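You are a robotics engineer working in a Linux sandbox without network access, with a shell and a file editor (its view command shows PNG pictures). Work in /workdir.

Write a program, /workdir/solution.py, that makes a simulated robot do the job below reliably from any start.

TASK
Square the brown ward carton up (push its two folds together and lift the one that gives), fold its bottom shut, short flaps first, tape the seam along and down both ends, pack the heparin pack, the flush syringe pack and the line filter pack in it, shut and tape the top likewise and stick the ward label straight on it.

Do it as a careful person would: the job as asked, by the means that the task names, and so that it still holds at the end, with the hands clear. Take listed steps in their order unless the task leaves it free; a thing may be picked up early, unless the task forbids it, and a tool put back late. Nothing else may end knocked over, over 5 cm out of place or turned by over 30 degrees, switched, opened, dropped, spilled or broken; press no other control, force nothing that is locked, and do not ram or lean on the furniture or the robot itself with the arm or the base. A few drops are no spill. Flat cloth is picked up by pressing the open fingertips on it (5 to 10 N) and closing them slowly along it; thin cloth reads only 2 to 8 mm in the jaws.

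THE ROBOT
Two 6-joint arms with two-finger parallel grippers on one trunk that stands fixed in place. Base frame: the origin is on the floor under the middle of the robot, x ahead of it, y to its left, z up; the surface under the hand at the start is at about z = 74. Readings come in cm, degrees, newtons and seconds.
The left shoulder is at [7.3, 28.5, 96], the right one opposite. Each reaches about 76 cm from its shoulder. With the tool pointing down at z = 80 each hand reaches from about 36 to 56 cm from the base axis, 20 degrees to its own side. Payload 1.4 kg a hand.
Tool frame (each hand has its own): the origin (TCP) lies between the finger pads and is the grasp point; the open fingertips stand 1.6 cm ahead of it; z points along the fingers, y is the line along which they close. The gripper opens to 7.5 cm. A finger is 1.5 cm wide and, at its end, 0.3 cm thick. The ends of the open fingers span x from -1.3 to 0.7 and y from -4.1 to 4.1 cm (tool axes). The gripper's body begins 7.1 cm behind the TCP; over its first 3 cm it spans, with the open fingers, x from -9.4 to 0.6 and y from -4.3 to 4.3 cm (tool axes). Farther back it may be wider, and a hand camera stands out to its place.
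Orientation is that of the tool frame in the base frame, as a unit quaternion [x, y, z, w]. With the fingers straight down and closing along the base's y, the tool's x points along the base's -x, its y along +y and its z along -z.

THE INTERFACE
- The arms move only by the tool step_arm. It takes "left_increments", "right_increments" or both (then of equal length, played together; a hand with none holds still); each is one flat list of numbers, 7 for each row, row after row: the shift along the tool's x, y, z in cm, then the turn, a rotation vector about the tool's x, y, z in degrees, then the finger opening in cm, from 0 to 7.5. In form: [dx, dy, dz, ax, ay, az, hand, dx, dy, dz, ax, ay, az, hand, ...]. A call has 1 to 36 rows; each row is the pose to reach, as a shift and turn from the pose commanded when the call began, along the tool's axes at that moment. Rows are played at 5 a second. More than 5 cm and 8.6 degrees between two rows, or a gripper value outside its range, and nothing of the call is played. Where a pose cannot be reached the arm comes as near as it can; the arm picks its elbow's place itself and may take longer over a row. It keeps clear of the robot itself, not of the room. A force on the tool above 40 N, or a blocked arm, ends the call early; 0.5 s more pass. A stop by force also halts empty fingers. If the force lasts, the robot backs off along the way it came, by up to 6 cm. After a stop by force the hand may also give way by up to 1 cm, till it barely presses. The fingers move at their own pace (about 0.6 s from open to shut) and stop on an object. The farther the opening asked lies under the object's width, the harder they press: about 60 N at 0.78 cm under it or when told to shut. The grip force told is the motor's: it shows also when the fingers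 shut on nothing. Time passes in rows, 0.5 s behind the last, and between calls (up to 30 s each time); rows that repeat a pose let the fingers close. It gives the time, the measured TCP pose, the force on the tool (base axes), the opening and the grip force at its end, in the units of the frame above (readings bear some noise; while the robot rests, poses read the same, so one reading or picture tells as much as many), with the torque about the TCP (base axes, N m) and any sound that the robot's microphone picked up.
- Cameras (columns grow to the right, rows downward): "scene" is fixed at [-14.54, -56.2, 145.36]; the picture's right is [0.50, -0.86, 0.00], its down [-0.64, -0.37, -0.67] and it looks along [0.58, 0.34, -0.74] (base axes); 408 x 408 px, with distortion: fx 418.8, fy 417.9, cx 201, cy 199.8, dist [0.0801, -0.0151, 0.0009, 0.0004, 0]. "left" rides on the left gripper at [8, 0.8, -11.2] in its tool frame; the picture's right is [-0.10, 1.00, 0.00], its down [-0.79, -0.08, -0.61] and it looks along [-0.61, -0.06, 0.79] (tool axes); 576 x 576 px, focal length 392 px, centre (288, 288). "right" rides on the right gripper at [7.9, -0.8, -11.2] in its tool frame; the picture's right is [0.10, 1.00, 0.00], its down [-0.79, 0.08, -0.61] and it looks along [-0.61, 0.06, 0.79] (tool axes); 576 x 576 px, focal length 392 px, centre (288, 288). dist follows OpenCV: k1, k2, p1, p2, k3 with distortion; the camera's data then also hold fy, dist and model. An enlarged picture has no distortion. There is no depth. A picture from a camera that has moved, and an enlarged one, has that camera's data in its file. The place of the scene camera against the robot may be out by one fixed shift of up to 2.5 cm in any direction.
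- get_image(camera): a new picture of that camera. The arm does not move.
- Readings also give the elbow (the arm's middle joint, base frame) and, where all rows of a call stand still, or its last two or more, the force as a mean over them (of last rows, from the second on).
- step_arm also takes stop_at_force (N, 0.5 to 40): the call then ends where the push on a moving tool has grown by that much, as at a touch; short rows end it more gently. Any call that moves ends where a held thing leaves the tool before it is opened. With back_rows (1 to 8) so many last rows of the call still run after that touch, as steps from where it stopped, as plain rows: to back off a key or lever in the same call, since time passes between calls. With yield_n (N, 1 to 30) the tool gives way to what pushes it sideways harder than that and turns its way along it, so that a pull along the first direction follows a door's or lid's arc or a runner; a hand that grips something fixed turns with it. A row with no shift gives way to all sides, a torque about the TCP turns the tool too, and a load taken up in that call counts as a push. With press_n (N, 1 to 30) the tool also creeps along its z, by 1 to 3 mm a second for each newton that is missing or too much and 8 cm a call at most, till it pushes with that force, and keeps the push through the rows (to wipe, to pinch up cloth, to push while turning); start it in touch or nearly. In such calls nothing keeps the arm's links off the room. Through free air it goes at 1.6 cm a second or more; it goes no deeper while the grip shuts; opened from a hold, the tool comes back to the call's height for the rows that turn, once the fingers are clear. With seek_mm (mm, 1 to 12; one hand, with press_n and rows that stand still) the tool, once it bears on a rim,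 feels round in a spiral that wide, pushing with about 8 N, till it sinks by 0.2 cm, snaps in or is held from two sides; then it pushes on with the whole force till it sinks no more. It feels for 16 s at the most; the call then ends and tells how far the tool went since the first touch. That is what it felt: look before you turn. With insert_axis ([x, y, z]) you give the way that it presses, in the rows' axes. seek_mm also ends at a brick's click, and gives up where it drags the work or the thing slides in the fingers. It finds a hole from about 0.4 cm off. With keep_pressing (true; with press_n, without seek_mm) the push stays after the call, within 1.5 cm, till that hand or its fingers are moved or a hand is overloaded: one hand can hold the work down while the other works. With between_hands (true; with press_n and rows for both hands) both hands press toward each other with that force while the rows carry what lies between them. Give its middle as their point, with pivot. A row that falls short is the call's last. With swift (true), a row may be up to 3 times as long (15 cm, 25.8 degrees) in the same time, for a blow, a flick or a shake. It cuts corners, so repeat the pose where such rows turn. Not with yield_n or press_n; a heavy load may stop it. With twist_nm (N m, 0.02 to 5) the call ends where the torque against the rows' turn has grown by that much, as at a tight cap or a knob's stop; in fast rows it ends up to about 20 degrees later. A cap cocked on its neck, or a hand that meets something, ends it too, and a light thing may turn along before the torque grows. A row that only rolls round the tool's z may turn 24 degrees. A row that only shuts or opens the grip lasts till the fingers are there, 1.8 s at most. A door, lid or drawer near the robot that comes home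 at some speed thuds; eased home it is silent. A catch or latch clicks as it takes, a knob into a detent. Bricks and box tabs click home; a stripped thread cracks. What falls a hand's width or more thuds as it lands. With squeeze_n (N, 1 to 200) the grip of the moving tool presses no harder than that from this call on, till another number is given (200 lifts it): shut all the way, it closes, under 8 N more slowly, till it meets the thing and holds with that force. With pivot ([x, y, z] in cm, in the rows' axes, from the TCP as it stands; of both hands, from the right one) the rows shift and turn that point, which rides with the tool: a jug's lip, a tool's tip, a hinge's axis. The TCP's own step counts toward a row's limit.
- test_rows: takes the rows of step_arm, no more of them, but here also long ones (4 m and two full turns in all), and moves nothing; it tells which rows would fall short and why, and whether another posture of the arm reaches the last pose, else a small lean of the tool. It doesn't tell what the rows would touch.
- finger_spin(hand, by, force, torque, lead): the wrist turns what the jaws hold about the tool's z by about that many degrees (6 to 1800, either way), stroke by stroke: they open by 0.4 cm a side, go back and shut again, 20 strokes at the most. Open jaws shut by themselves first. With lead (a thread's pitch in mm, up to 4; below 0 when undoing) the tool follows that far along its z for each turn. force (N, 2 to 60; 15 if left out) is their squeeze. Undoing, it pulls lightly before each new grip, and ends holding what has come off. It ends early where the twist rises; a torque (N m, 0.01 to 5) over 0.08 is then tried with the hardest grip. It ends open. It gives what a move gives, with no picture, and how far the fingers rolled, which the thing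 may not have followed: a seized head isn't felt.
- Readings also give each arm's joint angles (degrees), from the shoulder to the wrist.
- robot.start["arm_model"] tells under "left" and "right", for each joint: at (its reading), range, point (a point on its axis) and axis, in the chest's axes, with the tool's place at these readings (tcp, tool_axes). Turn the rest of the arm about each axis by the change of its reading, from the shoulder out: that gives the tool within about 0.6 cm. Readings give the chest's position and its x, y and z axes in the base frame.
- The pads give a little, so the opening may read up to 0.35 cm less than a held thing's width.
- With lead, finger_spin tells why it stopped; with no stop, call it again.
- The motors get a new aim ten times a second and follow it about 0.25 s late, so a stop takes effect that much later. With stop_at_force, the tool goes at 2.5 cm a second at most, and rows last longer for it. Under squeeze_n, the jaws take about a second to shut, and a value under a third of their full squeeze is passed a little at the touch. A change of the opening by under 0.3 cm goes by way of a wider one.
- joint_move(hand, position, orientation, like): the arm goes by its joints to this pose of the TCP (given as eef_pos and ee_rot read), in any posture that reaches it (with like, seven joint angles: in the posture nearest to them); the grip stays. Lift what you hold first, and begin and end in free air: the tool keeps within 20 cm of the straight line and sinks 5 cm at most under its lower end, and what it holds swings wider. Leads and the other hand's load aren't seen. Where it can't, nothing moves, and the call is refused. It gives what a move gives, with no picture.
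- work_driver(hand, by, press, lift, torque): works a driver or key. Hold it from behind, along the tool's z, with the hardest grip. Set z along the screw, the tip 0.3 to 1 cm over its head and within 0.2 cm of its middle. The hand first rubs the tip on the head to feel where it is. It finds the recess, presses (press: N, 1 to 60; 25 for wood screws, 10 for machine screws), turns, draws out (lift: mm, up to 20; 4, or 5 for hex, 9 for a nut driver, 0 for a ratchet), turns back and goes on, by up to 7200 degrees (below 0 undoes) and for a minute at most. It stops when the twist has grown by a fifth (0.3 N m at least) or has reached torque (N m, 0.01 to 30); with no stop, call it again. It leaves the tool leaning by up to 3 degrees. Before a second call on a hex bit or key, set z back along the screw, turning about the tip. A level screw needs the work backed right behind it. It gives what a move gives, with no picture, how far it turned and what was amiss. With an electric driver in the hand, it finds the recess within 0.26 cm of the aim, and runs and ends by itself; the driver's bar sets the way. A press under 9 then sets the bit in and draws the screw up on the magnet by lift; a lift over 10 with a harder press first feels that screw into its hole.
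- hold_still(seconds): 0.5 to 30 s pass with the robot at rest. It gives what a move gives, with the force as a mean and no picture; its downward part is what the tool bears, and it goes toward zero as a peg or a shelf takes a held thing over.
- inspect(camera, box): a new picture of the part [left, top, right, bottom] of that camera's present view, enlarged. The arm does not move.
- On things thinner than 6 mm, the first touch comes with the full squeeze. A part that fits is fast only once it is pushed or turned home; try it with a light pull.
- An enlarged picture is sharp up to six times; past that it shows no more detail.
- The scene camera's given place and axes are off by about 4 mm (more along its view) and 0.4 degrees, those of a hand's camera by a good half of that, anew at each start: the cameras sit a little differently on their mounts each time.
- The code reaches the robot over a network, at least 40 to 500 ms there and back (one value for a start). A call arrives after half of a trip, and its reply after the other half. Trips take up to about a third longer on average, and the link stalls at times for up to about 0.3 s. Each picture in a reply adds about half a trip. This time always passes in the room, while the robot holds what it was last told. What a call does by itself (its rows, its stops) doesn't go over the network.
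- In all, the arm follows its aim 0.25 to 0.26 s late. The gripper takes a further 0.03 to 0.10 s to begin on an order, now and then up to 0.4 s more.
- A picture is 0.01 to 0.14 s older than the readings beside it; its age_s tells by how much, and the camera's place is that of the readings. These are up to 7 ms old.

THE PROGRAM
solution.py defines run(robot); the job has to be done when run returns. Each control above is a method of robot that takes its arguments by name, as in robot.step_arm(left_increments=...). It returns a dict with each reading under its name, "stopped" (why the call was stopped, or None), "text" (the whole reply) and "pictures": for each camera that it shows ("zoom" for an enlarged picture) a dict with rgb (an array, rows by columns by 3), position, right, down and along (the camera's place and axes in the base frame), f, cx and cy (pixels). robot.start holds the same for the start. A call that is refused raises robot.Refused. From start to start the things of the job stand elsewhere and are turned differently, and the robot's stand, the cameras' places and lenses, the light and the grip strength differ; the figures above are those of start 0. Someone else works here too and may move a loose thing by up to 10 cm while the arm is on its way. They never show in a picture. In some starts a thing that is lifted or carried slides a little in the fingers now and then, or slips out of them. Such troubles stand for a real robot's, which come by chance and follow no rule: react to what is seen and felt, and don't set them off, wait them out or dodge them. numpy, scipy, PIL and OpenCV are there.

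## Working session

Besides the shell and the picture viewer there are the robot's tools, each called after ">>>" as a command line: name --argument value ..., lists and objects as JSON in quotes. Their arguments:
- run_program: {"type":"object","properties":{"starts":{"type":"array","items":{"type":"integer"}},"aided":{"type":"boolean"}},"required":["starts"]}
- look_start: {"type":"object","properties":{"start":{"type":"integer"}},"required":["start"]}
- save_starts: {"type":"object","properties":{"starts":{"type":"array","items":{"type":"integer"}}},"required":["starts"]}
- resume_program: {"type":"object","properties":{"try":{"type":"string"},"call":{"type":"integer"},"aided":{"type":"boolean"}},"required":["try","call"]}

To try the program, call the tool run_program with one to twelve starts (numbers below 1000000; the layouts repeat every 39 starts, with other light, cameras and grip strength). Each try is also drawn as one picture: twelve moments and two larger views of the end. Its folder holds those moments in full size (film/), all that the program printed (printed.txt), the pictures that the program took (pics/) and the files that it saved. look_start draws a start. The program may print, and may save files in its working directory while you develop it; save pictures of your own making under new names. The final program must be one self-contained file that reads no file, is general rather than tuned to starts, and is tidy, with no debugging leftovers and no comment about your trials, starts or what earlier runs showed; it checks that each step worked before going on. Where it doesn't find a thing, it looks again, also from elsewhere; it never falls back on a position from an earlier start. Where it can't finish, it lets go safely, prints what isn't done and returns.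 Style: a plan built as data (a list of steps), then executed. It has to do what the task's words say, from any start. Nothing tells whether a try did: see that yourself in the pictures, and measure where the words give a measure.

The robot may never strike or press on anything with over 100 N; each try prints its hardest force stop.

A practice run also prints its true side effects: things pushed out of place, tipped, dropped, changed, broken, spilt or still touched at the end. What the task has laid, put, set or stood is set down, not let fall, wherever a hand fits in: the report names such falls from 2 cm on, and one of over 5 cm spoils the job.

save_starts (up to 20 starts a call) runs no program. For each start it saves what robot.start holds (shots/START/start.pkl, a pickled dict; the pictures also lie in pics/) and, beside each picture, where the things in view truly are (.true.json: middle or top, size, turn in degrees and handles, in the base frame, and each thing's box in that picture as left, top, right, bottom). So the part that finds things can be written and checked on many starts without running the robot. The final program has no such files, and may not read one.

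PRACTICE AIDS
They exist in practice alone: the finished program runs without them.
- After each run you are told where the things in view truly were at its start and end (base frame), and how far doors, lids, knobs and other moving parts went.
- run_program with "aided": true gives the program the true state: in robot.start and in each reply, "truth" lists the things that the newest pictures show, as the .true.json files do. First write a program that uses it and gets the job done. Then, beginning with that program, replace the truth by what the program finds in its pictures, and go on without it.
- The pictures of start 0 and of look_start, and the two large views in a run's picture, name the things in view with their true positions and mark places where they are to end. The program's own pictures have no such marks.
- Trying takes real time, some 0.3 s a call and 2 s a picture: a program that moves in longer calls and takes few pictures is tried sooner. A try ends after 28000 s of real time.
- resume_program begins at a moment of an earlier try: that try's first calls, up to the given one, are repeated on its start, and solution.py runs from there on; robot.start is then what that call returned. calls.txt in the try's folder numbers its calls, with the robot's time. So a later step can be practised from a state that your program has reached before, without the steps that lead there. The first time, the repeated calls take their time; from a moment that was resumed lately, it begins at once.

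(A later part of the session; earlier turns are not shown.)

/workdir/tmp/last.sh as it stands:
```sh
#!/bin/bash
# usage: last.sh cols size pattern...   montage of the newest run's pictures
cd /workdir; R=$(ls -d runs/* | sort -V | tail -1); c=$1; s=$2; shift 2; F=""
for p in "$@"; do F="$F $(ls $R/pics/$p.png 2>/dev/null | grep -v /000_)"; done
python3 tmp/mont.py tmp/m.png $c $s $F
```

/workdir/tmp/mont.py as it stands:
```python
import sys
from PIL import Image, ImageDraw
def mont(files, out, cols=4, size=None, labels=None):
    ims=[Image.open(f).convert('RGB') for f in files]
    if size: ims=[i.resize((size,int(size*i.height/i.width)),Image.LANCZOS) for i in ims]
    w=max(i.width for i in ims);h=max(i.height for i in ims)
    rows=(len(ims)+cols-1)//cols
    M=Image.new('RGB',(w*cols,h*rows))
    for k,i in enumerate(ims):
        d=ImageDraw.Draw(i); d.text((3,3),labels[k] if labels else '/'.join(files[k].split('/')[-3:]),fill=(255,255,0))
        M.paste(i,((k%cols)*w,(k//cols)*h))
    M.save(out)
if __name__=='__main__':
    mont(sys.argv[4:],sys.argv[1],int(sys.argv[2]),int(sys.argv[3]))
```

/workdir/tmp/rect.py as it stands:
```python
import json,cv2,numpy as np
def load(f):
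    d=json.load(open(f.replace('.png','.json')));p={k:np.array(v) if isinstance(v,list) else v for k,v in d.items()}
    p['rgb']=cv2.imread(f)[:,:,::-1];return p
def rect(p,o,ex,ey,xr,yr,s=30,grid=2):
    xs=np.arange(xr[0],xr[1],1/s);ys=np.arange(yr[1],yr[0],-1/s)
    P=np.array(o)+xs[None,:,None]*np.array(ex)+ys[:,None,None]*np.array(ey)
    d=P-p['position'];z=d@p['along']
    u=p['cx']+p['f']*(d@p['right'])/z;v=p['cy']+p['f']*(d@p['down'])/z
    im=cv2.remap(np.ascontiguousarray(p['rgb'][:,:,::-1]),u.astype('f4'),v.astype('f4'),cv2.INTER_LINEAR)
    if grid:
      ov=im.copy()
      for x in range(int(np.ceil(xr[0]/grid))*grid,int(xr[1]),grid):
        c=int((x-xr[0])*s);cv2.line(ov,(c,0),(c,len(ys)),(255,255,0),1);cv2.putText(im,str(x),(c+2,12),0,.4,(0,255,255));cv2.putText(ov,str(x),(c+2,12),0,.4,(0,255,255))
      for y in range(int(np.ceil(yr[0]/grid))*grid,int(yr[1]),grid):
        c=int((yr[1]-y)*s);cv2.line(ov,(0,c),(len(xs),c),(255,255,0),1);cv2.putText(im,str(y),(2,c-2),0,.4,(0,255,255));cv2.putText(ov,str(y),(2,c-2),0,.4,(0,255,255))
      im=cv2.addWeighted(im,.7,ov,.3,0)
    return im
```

>>> run_program --starts '[19]' --aided true

```text
start 19: the program ran to its end; ended at 50 s after 35 calls; force stops 0; side effects: wc box is still touched; picture: runs/007_start19/film.png
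truly, at the start (base frame, cm): brown ward carton middle [39.7, -24.2, 74.2], turned -135.0 degrees; heparin pack middle [55.3, -10.5, 76.1], turned -167.0 degrees; brown ward carton inside top [36.4, -20.9, 81.8], turned -135.0 degrees; flush syringe pack middle [61.9, -1.4, 75.8], turned -34.0 degrees; line filter pack middle [65.9, -22.2, 76.0], turned 118.0 degrees; ward label middle [73.7, -14.3, 81.5], turned -135.0 degrees; brown ward carton back wall middle [29.1, -34.8, 75.1], turned to 178.0 degrees (shut 90.0, open 0.0); brown ward carton back bottom flap middle [22.7, -28.3, 75.1], turned to 0.0 degrees (shut 90.0, open 0.0); brown ward carton left bottom flap middle [36.0, -15.5, 74.8], turned to 0.0 degrees (shut 90.0, open 0.0); brown ward carton back top flap middle [35.6, -41.2, 75.1], turned to 0.0 degrees (shut 90.0, open 0.0); brown ward carton front bottom flap middle [33.3, -17.7, 74.2], turned to 0.0 degrees (shut 90.0, open 0.0); brown ward carton left wall middle [42.2, -21.7, 74.8], turned to 2.0 degrees (shut 90.0, open 0.0); brown ward carton front top flap middle [46.2, -30.7, 74.2], turned to 0.0 degrees (shut 90.0, open 0.0); brown ward carton left top flap middle [48.4, -27.9, 74.8], turned to 0.0 degrees (shut 90.0, open 0.0); red tape gun middle [13.1, -55.7, 76.9], turned -35.0 degrees
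truly, at the end (base frame, cm): brown ward carton middle [39.7, -24.2, 74.2], turned -135.0 degrees; heparin pack middle [55.3, -10.5, 76.1], turned -167.0 degrees; brown ward carton inside top [36.4, -20.9, 81.8], turned -135.0 degrees; flush syringe pack middle [61.9, -1.4, 75.8], turned -34.0 degrees; line filter pack middle [65.9, -22.2, 76.0], turned 118.0 degrees; ward label middle [73.7, -14.3, 81.5], turned -135.0 degrees; brown ward carton left wall middle [42.2, -21.8, 74.8], turned to 2.0 degrees (shut 90.0, open 0.0); brown ward carton left bottom flap middle [36.0, -15.6, 74.8], turned to 0.0 degrees (shut 90.0, open 0.0); brown ward carton left top flap middle [48.4, -28.0, 74.8], turned to 0.0 degrees (shut 90.0, open 0.0); brown ward carton front bottom flap middle [33.3, -17.8, 74.2], turned to 0.0 degrees (shut 90.0, open 0.0); brown ward carton front top flap middle [46.2, -30.7, 74.2], turned to 0.0 degrees (shut 90.0, open 0.0); brown ward carton right wall middle [26.6, -37.3, 74.4], turned to 2.0 degrees (shut 90.0, open 0.0); brown ward carton back wall middle [29.1, -34.8, 75.1], turned to 178.0 degrees (shut 90.0, open 0.0); brown ward carton back bottom flap middle [22.6, -28.4, 75.1], turned to 0.0 degrees (shut 90.0, open 0.0); brown ward carton right top flap middle [32.8, -43.5, 74.4], turned to -0.0 degrees (shut 90.0, open 0.0); brown ward carton back top flap middle [35.5, -41.3, 75.1], turned to 0.0 degrees (shut 90.0, open 0.0)
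truly, parts that move: brown ward carton back wall turns from 90 (shut) to 0 (open) degrees: 178 at the start, 178 to 178 on the way, 178 at the end; brown ward carton back bottom flap turns from 90 (shut) to 0 (open) degrees: 0 at the start, 0 to 0 on the way, 0 at the end; brown ward carton left bottom flap turns from 90 (shut) to 0 (open) degrees: 0 at the start, 0 to 0 on the way, 0 at the end; brown ward carton back top flap turns from 90 (shut) to 0 (open) degrees: 0 at the start, 0 to 0 on the way, 0 at the end; brown ward carton front bottom flap turns from 90 (shut) to 0 (open) degrees: 0 at the start, 0 to 0 on the way, 0 at the end; brown ward carton left wall turns from 90 (shut) to 0 (open) degrees: 2 at the start, 2 to 2 on the way, 2 at the end; brown ward carton front top flap turns from 90 (shut) to 0 (open) degrees: 0 at the start, 0 to 0 on the way, 0 at the end; brown ward carton left top flap turns from 90 (shut) to 0 (open) degrees: 0 at the start, 0 to 0 on the way, 0 at the end
wall': 178.0, 'back bottom flap': 0.0, 'left bottom flap': 0.0, 'back top flap': 0.0, 'front bottom flap': 0.0, 'left wall': 2.0, 'front top flap': 0.0, 'left top flap': 0.0}
#29 t=33.5 90 right p [ 31.18 -32.4   93.46] lag [ 0.03 -0.07  3.17] rot [-0.39  0.06 -0.26] F [ 0.7 -0.5  0. ] T [-0.03  0.01 -0.01] w 0.01 39.2 q [-27.  -5. 125.  50.  62.  21.]
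 {'brown ward carton': ([39.7, -24.2, 74.2], -135.0, 0), 'back wall': 178.0, 'back bottom flap': 0.0, 'left bottom flap': 0.0, 'back top flap': 0.0, 'front bottom flap': 0.0, 'left wall': 2.0, 'front top flap': 0.0, 'left top flap': 0.0}
#30 t=34.8 80 right p [ 29.36 -34.34  93.3 ] lag [ 0.04 -0.18  3.24] rot [-0.38  0.15 -0.2 ] F [1.4 0.2 1.1] T [ 0.   -0.01 -0.03] w 0.01 39.1 q [-33.  -6. 126.  53.  61.  14.]
 {'brown ward carton': ([39.7, -24.2, 74.2], -135.0, 0), 'back wall': 178.0, 'back bottom flap': 0.0, 'left bottom flap': 0.0, 'back top flap': 0.0, 'front bottom flap': 0.0, 'left wall': 2.0, 'front top flap': 0.0, 'left top flap': 0.0}
#31 t=36.2 70 right p [ 27.67 -36.05  92.61] lag [ 0.13 -0.12  3.22] rot [-0.49  0.1  -0.18] F [-0.3  0.5  0.8] T [-0.02  0.   -0.02] w 0.01 39.8 q [-38.  -5. 127.  54.  61.   8.]
 {'brown ward carton': ([39.7, -24.2, 74.2], -135.0, 0), 'back wall': 178.0, 'back bottom flap': 0.0, 'left bottom flap': 0.0, 'back top flap': 0.0, 'front bottom flap': 0.0, 'left wall': 2.0, 'front top flap': 0.0, 'left top flap': 0.0}
#32 t=37.6 60 right p [ 25.93 -37.72  91.54] lag [ 0.05 -0.12  3.25] rot [-0.56  0.11 -0.12] F [-0.3 -0.1  0.2] T [ 0.03  0.02 -0.01] w 0.01 39.5 q [-44.  -4. 128.  55.  61.   1.]
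 {'brown ward carton': ([39.7, -24.2, 74.2], -135.0, 0), 'back wall': 178.0, 'back bottom flap': 0.0, 'left bottom flap': 0.0, 'back top flap': 0.0, 'front bottom flap': 0.0, 'left wall': 2.0, 'front top flap': 0.0, 'left top flap': 0.0}
#33 t=39.0 50 right p [ 24.25 -39.12  90.14] lag [-0.12 -0.02  3.34] rot [-0.29  0.42 -0.18] F [ 0.2 -0.1  1.2] T [-0.01  0.04  0.  ] w 0.01 39.9 q [-49.  -2. 130.  54.  61.  -4.]
 {'brown ward carton': ([39.7, -24.2, 74.2], -135.0, 0), 'back wall': 178.0, 'back bottom flap': 0.0, 'left bottom flap': 0.0, 'back top flap': 0.0, 'front bottom flap': 0.0, 'left wall': 2.0, 'front top flap': 0.0, 'left top flap': 0.0}
 {'brown ward carton': ([39.7, -24.2, 74.2], -135.0, 0), 'back wall': 178.0, 'back bottom flap': 0.0, 'left bottom flap': 0.0, 'back top flap': 0.0, 'front bottom flap': 0.0, 'left wall': 2.0, 'front top flap': 0.0, 'left top flap': 0.0}
```

```bash
cd /workdir; grep -v "^ {" runs/007_start19/printed.txt | head -42 | cut -c1-190; tmp/last.sh 4 450 '*'
```

```text
(array([41.88, 68.2 , 60.31, 11.55, 67.27, -2.56]), np.float64(46.547949251641704)) (array([-61.49,  27.6 , 138.24,  23.43,  61.46, -18.85]), np.float64(36.75924636923759)) [[-0.53  0.83  0.
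 [ 0.53  0.5  -0.68]
 [-0.65 -0.27 -0.71]] [[-0.71  0.61  0.35]
 [ 0.71  0.61  0.35]
 [ 0.    0.5  -0.87]]
#4 t=5.7 2 left p [ 48.57 -13.58  77.13] lag [-0.01  0.03  0.2 ] rot [ 0.19 -0.08  0.36] F [-1.8 -0.3  0.1] T [0.01 0.03 0.  ] w 0.02 43.8 q [40. 66. 59. 16. 66. -4.]
#4 t=5.7 2 right p [ 19.06 -44.34  77.67] lag [-0.14 -0.06  0.28] rot [-0.27  0.35  0.21] F [0.1 0.5 1.4] T [0.   0.01 0.01] w 0.01 39.5 q [-66.  24. 136.  32.  63. -24.]
#5 t=6.7 1.5 left p [ 48.65 -13.49  76.63] lag [0.07 0.12 0.2 ] rot [0.19 0.04 0.4 ] F [-0.5 -0.2  0.4] T [0.05 0.   0.04] w 0.02 43.4 q [40. 67. 59. 15. 66. -4.]
#5 t=6.7 1.5 right p [ 19.06 -44.33  77.67] lag [-0.14 -0.05  0.78] rot [-0.27  0.35  0.21] F [0.1 0.4 0.4] T [0.04 0.01 0.05] w 0.01 39.9 q [-66.  24. 136.  32.  63. -24.]
#6 t=7.7 1 left p [ 48.61 -13.53  76.02] lag [0.03 0.08 0.09] rot [0.19 0.04 0.4 ] F [ 0.8 -0.7  0.8] T [0.   0.01 0.05] w 0.02 43.6 q [40. 67. 59. 14. 66. -4.]
#6 t=7.7 1 right p [ 19.06 -44.33  77.67] lag [-0.14 -0.05  1.28] rot [-0.27  0.35  0.21] F [-0.1 -0.1  0.4] T [0.01 0.02 0.  ] w 0.01 39.5 q [-66.  24. 136.  32.  63. -24.]
#7 t=8.8 0.5 left p [ 48.64 -13.57  75.63] lag [0.06 0.04 0.2 ] rot [0.13 0.09 0.34] F [1.1 0.1 3.4] T [0.03 0.01 0.02] w 0.02 44.0 q [40. 68. 59. 14. 66. -4.]
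#7 t=8.8 0.5 right p [ 19.06 -44.32  77.67] lag [-0.14 -0.04  1.78] rot [-0.27  0.35  0.21] F [-0.5 -0.9  0.3] T [-0.01  0.01  0.06] w 0.01 40.0 q [-66.  24. 136.  32.  63. -24.]
#8 t=9.8 0 left p [ 48.51 -13.75  75.5 ] lag [-0.07 -0.14  0.57] rot [-0.47  0.46 -0.23] F [-1.1  2.7  6.5] T [ 0.04  0.06 -0.01] w 0.02 44.2 q [40. 68. 58. 14. 65. -4.]
#8 t=9.8 0 right p [ 19.06 -44.32  77.67] lag [-0.14 -0.04  2.28] rot [-0.14  0.3   0.19] F [-0.5 -0.5  1. ] T [0.   0.02 0.02] w 0.01 39.7 q [-66.  24. 136.  32.  63. -24.]
#9 t=10.8 -0.5 left p [ 48.5  -13.75  75.38] lag [-0.08 -0.14  0.95] rot [-0.83  0.76 -0.51] F [-2.2  5.5 10.7] T [0.08 0.03 0.  ] w 0.02 43.5 q [39. 69. 59. 14. 64. -4.]
#9 t=10.8 -0.5 right p [ 19.06 -44.32  77.67] lag [-0.14 -0.04  2.78] rot [-0.14  0.3   0.19] F [ 0.5 -0.2  0.2] T [0.05 0.02 0.03] w 0.01 39.4 q [-66.  24. 136.  32.  63. -24.]
#10 t=11.8 -1 left p [ 48.46 -13.74  75.25] lag [-0.12 -0.13  1.32] rot [-1.35  1.16 -0.62] F [-4.7 10.5 16. ] T [ 0.09  0.04 -0.04] w 0.02 43.3 q [39. 69. 58. 13. 64. -4.]
#10 t=11.8 -1 right p [ 19.06 -44.31  77.67] lag [-0.14 -0.03  3.28] rot [-0.14  0.3   0.19] F [-0.6 -0.4 -0.7] T [-0.03  0.    0.  ] w 0.01 39.6 q [-66.  24. 136.  32.  63. -24.]
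#13 t=13.2 -1 left p [ 48.46 -14.01  75.46] lag [0.37 0.1  0.83] rot [-0.86  0.23 -0.09] F [-2.5  8.2  9.8] T [ 0.04  0.03 -0.03] w 0.02 43.9 q [40. 68. 59. 13. 65. -4.]
#13 t=13.2 -1 right p [ 19.73 -43.69  78.28] lag [-0.17 -0.12  3.19] rot [-0.38  0.16  0.1 ] F [-0.2 -0.9 -0.4] T [ 0.   -0.01 -0.01] w 0.01 39.5 q [-64.  22. 136.  32.  62. -22.]
#14 t=14.3 0 left p [ 48.32 -14.62  75.52] lag [0.94 0.2  0.89] rot [-0.35 -1.37  0.36] F [1.6 3.9 4.7] T [-0.04  0.1  -0.05] w 0.02 43.4 q [41. 68. 60. 12. 67. -4.]
#14 t=14.3 0 right p [ 20.43 -42.91  78.34] lag [-0.18 -0.04  3.25] rot [-0.12  0.37  0.26] F [-0.6 -1.  -0.2] T [ 0.    0.03 -0.01] w 0.01 39.3 q [-62.  21. 137.  31.  62. -19.]
#15 t=15.5 1 left p [ 47.92 -15.34  75.56] lag [1.25 0.18 0.93] rot [-0.43 -2.41  0.78] F [1.7 5.8 9.1] T [ 0.05  0.01 -0.01] w 0.02 43.9 q [42. 68. 61. 10. 69. -3.]
#15 t=15.5 1 right p [ 21.2  -42.25  78.26] lag [-0.12 -0.09  3.17] rot [-0.21  0.29  0.15] F [ 0.6 -0.6  0. ] T [-0.02  0.01  0.  ] w 0.01 39.2 q [-59.  20. 138.  29.  62. -16.]
#16 t=16.7 2 left p [ 47.32 -16.04  75.58] lag [1.36 0.19 0.95] rot [-0.15 -2.69  1.03] F [1.6 6.4 7.9] T [ 0.07 -0.03  0.01] w 0.02 43.4 q [43. 68. 61.  9. 70. -2.]
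#16 t=16.7 2 right p [ 21.88 -41.53  78.28] lag [-0.14 -0.08  3.19] rot [-0.12  0.33  0.14] F [-0.1 -2.  -0.3] T [0.01 0.04 0.  ] w 0.01 39.3 q [-57.  20. 139.  28.  61. -14.]
#19 t=17.9 3 left p [ 47.22 -16.15  75.59] lag [1.26 0.08 0.96] rot [-0.3  -2.64  0.93] F [2.2 3.8 4.9] T [ 0.   -0.02 -0.03] w 0.02 43.8 q [43. 68. 61.  9. 70. -2.]
#19 t=17.9 3 right p [ 21.9  -41.51  79.22] lag [-0.14 -0.07  3.05] rot [-0.34  0.2   0.15] F [-0.7 -0.5 -1. ] T [-0.02  0.   -0.02] w 0.01 39.3 q [-57.  18. 139.  30.  61. -14.]
#20 t=18.9 6 left p [ 47.22 -16.16  75.59] lag [1.26 0.07 0.96] rot [-0.3  -2.64  0.83] F [1.8 4.8 6.4] T [ 0.05 -0.01 -0.02] w 0.02 43.5 q [43. 68. 61.  9. 70. -2.]
#20 t=18.9 6 right p [ 22.03 -41.44  80.04] lag [-0.05 -0.05  3.1 ] rot [-0.37  0.23  0.1 ] F [-0.9  1.  -0.8] T [-0.03  0.   -0.02] w 0.01 40.0 q [-57.  16. 139.  32.  61. -14.]
#21 t=19.9 10 left p [ 47.22 -16.17  75.59] lag [1.26 0.06 0.96] rot [-0.37 -2.71  0.83] F [1.2 4.6 5.7] T [ 0.03 -0.02  0.03] w 0.02 43.2 q [43. 68. 61.  9. 70. -2.]
#21 t=19.9 10 right p [ 22.1  -41.25  81.07] lag [-0.08  0.04  3.1 ] rot [-0.36  0.3   0.07] F [-0.7  0.  -1.5] T [-0.03  0.    0.  ] w 0.01 39.5 q [-56.  14. 138.  34.  61. -13.]
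#22 t=21.3 20 left p [ 47.22 -16.17  75.59] lag [1.26 0.06 0.96] rot [-0.37 -2.71  0.83] F [1.4 4.5 6.4] T [ 0.02 -0.01  0.04] w 0.02 43.8 q [43. 68. 61.  9. 70. -2.]
#22 t=21.3 20 right p [ 22.59 -40.85  83.66] lag [-0.07 -0.03  3.18] rot [-0.4   0.21  0.07] F [-0.6 -0.5 -1.2] T [-0.03  0.01  0.02] w 0.01 39.1 q [-55.   8. 136.  40.  61. -11.]
#23 t=23.0 35 left p [ 47.22 -16.18  75.59] lag [1.26 0.05 0.96] rot [-0.37 -2.71  0.83] F [1.4 3.5 6.2] T [ 0.05 -0.03  0.01] w 0.02 44.0 q [43. 68. 61.  9. 70. -2.]
#23 t=23.0 35 right p [ 23.8  -39.52  87.14] lag [-0.13  0.03  3.21] rot [-0.33  0.27  0.15] F [ 0.6 -0.3 -0.2] T [-0.05  0.02  0.02] w 0.01 39.1 q [-51.   2. 134.  47.  61.  -7.]
#24 t=24.8 50 left p [ 47.22 -16.18  75.59] lag [1.26 0.05 0.96] rot [-0.37 -2.71  0.83] F [0.7 4.  7.2] T [ 0.05 -0.01 -0.01] w 0.02 43.3 q [43. 68. 61.  9. 70. -2.]
#24 t=24.8 50 right p [ 25.61 -37.77  89.91] lag [-0.18 -0.08  3.11] rot [-0.42  0.13  0.15] F [-1.  0. -1.] T [-0.02  0.02  0.02] w 0.01 39.1 q [-44.  -3. 131.  51.  60.   0.]
#25 t=27.0 70 left p [ 47.22 -16.18  75.59] lag [1.26 0.05 0.96] rot [-0.37 -2.71  0.83] F [0.9 4.7 6. ] T [ 0.03 -0.05  0.  ] w 0.02 44.0 q [43. 68. 61.  9. 70. -2.]
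#25 t=27.0 70 right p [ 29.   -34.51  92.64] lag [0.04 0.01 3.25] rot [ 0.1  -0.26  0.18] F [-0.1  0.  -1. ] T [-0.01 -0.03 -0.04] w 0.01 39.9 q [-34.  -5. 127.  52.  60.  13.]
#26 t=29.2 90 left p [ 47.22 -16.19  75.59] lag [1.26 0.04 0.96] rot [-0.37 -2.71  0.83] F [1.5 3.2 6.2] T [0.05 0.   0.02] w 0.02 43.9 q [43. 68. 61.  9. 70. -2.]
```

View /workdir/tmp/m.png

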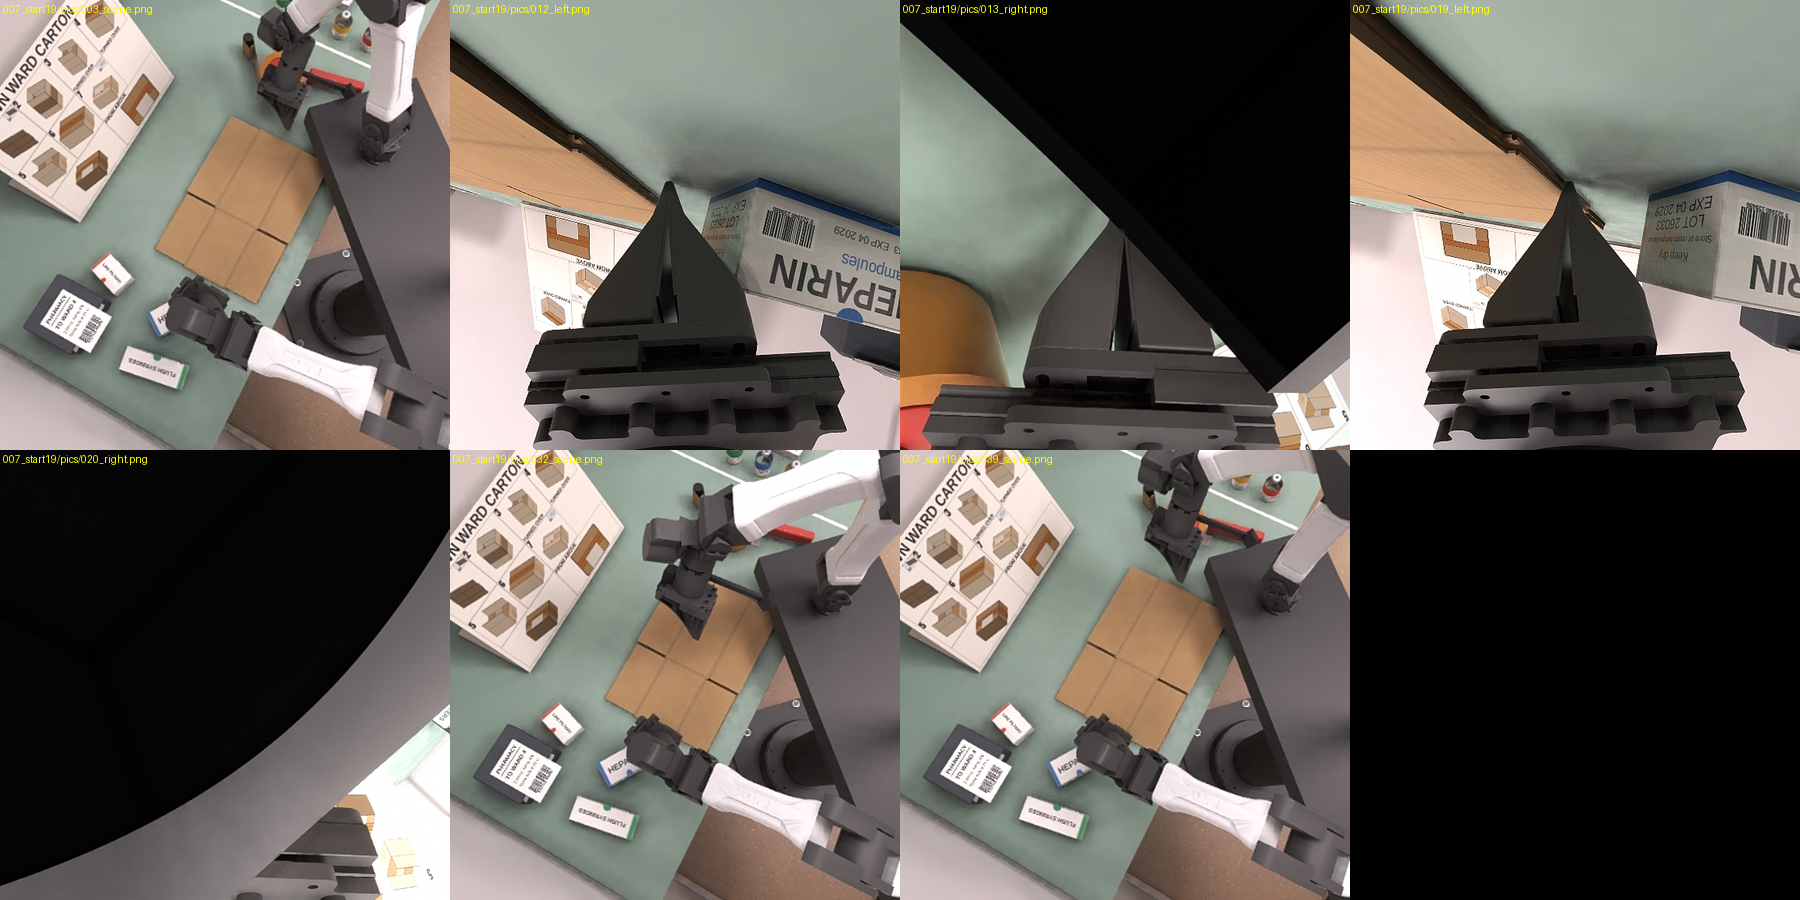

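```bash
cd /workdir; cat > tmp/draw.py <<'E'
import sys;sys.path.insert(0,'tmp')
from rect import *
def proj(p,P):
    d=np.asarray(P,float)-p['position'];z=d@p['along'];x=d@p['right']/z;y=d@p['down']/z
    if 'dist' in p:
        k1,k2,p1,p2,k3=p['dist'];r=x*x+y*y;f=1+k1*r+k2*r*r
        x,y=x*f+2*p1*x*y+p2*(r+2*x*x),y*f+p1*(r+2*y*y)+2*p2*x*y
    return np.stack([p['cx']+p['f']*x,p['cy']+p.get('fy',p['f'])*y],-1)
def box(im,p,lo,hi,s=1,col=(0,255,255)):
    import itertools
    C=np.array(list(itertools.product(*zip(lo,hi))),float)
    for i in range(8):
        for j in range(i):
            if (C[i]!=C[j]).sum()==1:
                cv2.polylines(im,[(proj(p,np.linspace(C[i],C[j],20))*s).astype('i4')],False,col,1)
E
python3 - <<'E'
import sys;sys.path.insert(0,'tmp')
from draw import *
ims=[]
for st in (22,25,34,19,6,35):
    p=load(f'shots/{st}/pics/000_scene.png');im=cv2.resize(np.ascontiguousarray(p['rgb'][:,:,::-1]),None,fx=1.4,fy=1.4)
    im=(255*(im/255)**.6).astype('u1')
    box(im,p,(-9,-38,80),(14,38,86),1.4);ims.append(im)
cv2.imwrite('tmp/m.png',np.vstack([np.hstack(ims[:3]),np.hstack(ims[3:])]))
E
```

```text
(no output)
```

View /workdir/tmp/m.png

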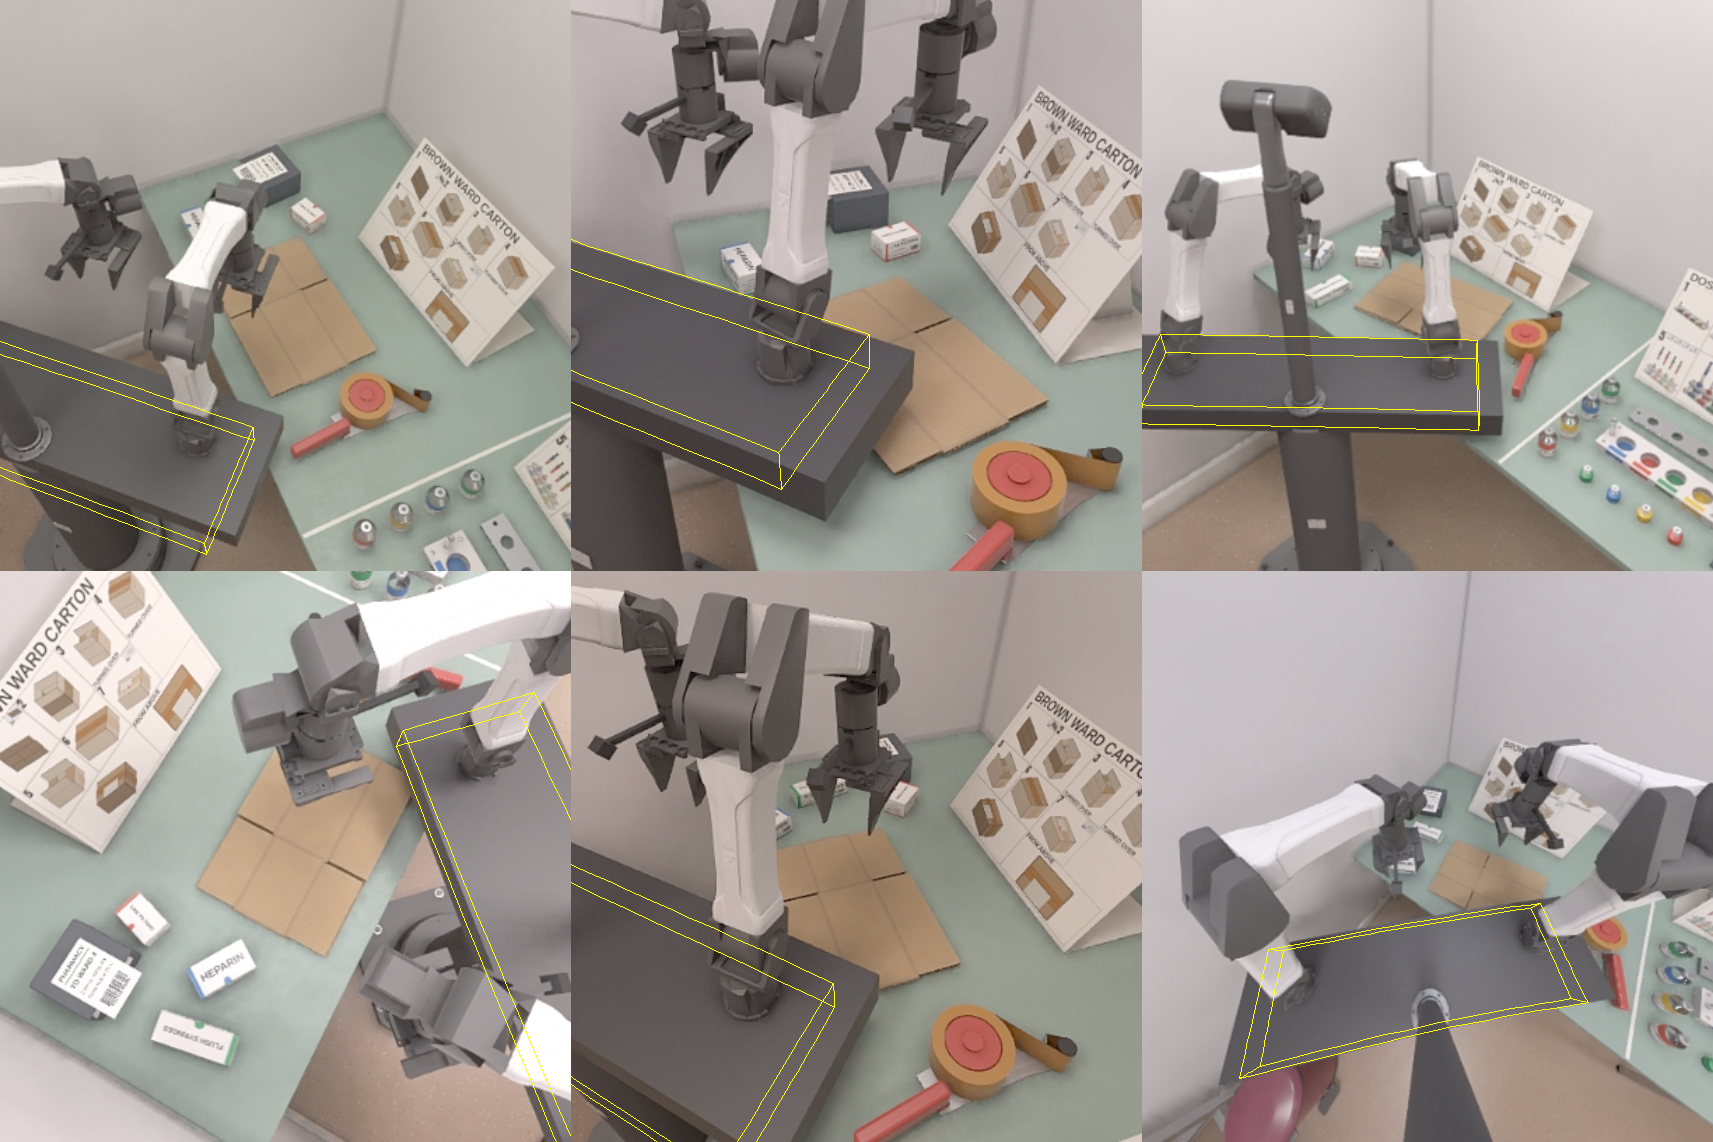

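```bash
cd /workdir; python3 - <<'E'
import sys;sys.path.insert(0,'tmp')
from draw import *
from scipy.optimize import least_squares
def tri(obs):
    ps=[(load(f'shots/{s}/pics/000_scene.png'),np.array(u)/1.4) for s,u in obs]
    r=least_squares(lambda P:np.concatenate([proj(p,P)-u for p,u in ps]),[10,-40,85]);print(r.x.round(1),r.fun.round(1))
tri([(22,(283,415)),(25,(343,351)),(34,(355,341)),(19,(389,147)),(6,(308,403))])
tri([(25,(255,482)),(34,(361,413)),(22,(238,534))])
tri([(25,(255,520)),(34,(359,433))])
import json
def things(i):
    d={}
    for c in ('scene','left','right'):
        for t in json.load(open(f'shots/{i}/pics/000_{c}.true.json'))['things']: d[t['name']]=t
    return d
ims=[]
S=3.2
for st in range(39):
    p=load(f'shots/{st}/pics/000_scene.png')
    xs=np.arange(95,-15,-1/S);ys=np.arange(40,-80,-1/S)
    P=np.zeros((len(xs),len(ys),3));P[...,0]=xs[:,None];P[...,1]=ys[None];P[...,2]=74
    u=proj(p,P).astype('f4');im=cv2.remap(np.ascontiguousarray(p['rgb'][:,:,::-1]),u[...,0],u[...,1],1)
    px=lambda Q:(np.stack([(40-np.asarray(Q)[...,1])*S,(95-np.asarray(Q)[...,0])*S],-1)).astype('i4')
    def rc(c,sz,yaw,col):
        a=np.radians(yaw);ex=np.array([np.cos(a),np.sin(a)]);ey=np.array([-ex[1],ex[0]])
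        cv2.polylines(im,[px([np.array(c[:2])+ex*sz[0]/2*i+ey*sz[1]/2*j for i,j in((1,1),(1,-1),(-1,-1),(-1,1))])],True,col,1)
    d=things(st)
    for n,t in d.items():
        if 'size' in t and 'centre' in t and n!='brown ward carton': rc(t['centre'],t['size'],t['yaw'],(0,255,255))
    w=d['brown ward carton left wall'];a=np.degrees(np.arctan2(w['axis'][1],w['axis'][0]))-90
    rc(np.array(w['pivot'][:2])-3.6*np.array([np.cos(np.radians(a)),np.sin(np.radians(a))]),(36.8,25.2),a,(0,0,255))
    rc((3,0),(24,86),0,(255,255,0));cv2.circle(im,tuple(px([6,30])),int(60*S),(255,0,255));cv2.circle(im,tuple(px([6,-30])),int(50*S),(255,0,255))
    cv2.putText(im,str(st),(5,20),0,.7,(255,255,255),2)
    ims.append(im)
ims.append(ims[0]*0)
cv2.imwrite('tmp/m.png',np.vstack([np.hstack(ims[i:i+5]) for i in range(0,20,5)]))
cv2.imwrite('tmp/m2.png',np.vstack([np.hstack(ims[i:i+5]) for i in range(20,40,5)]))
E
```

```text
[ 17.1 -42.6  84.5] [ -1.    6.8  -2.6  -8.1  -1.2  -3.2 -10.1  -1.3  -2.7   8.2]
[ -4.7 -42.1  79.6] [ 3.4 -3.3 -4.8  3.2 -0.6  4.3]
[ -8.3 -43.3  77.2] [ 0.1 -1.5  0.9  3. ]
```

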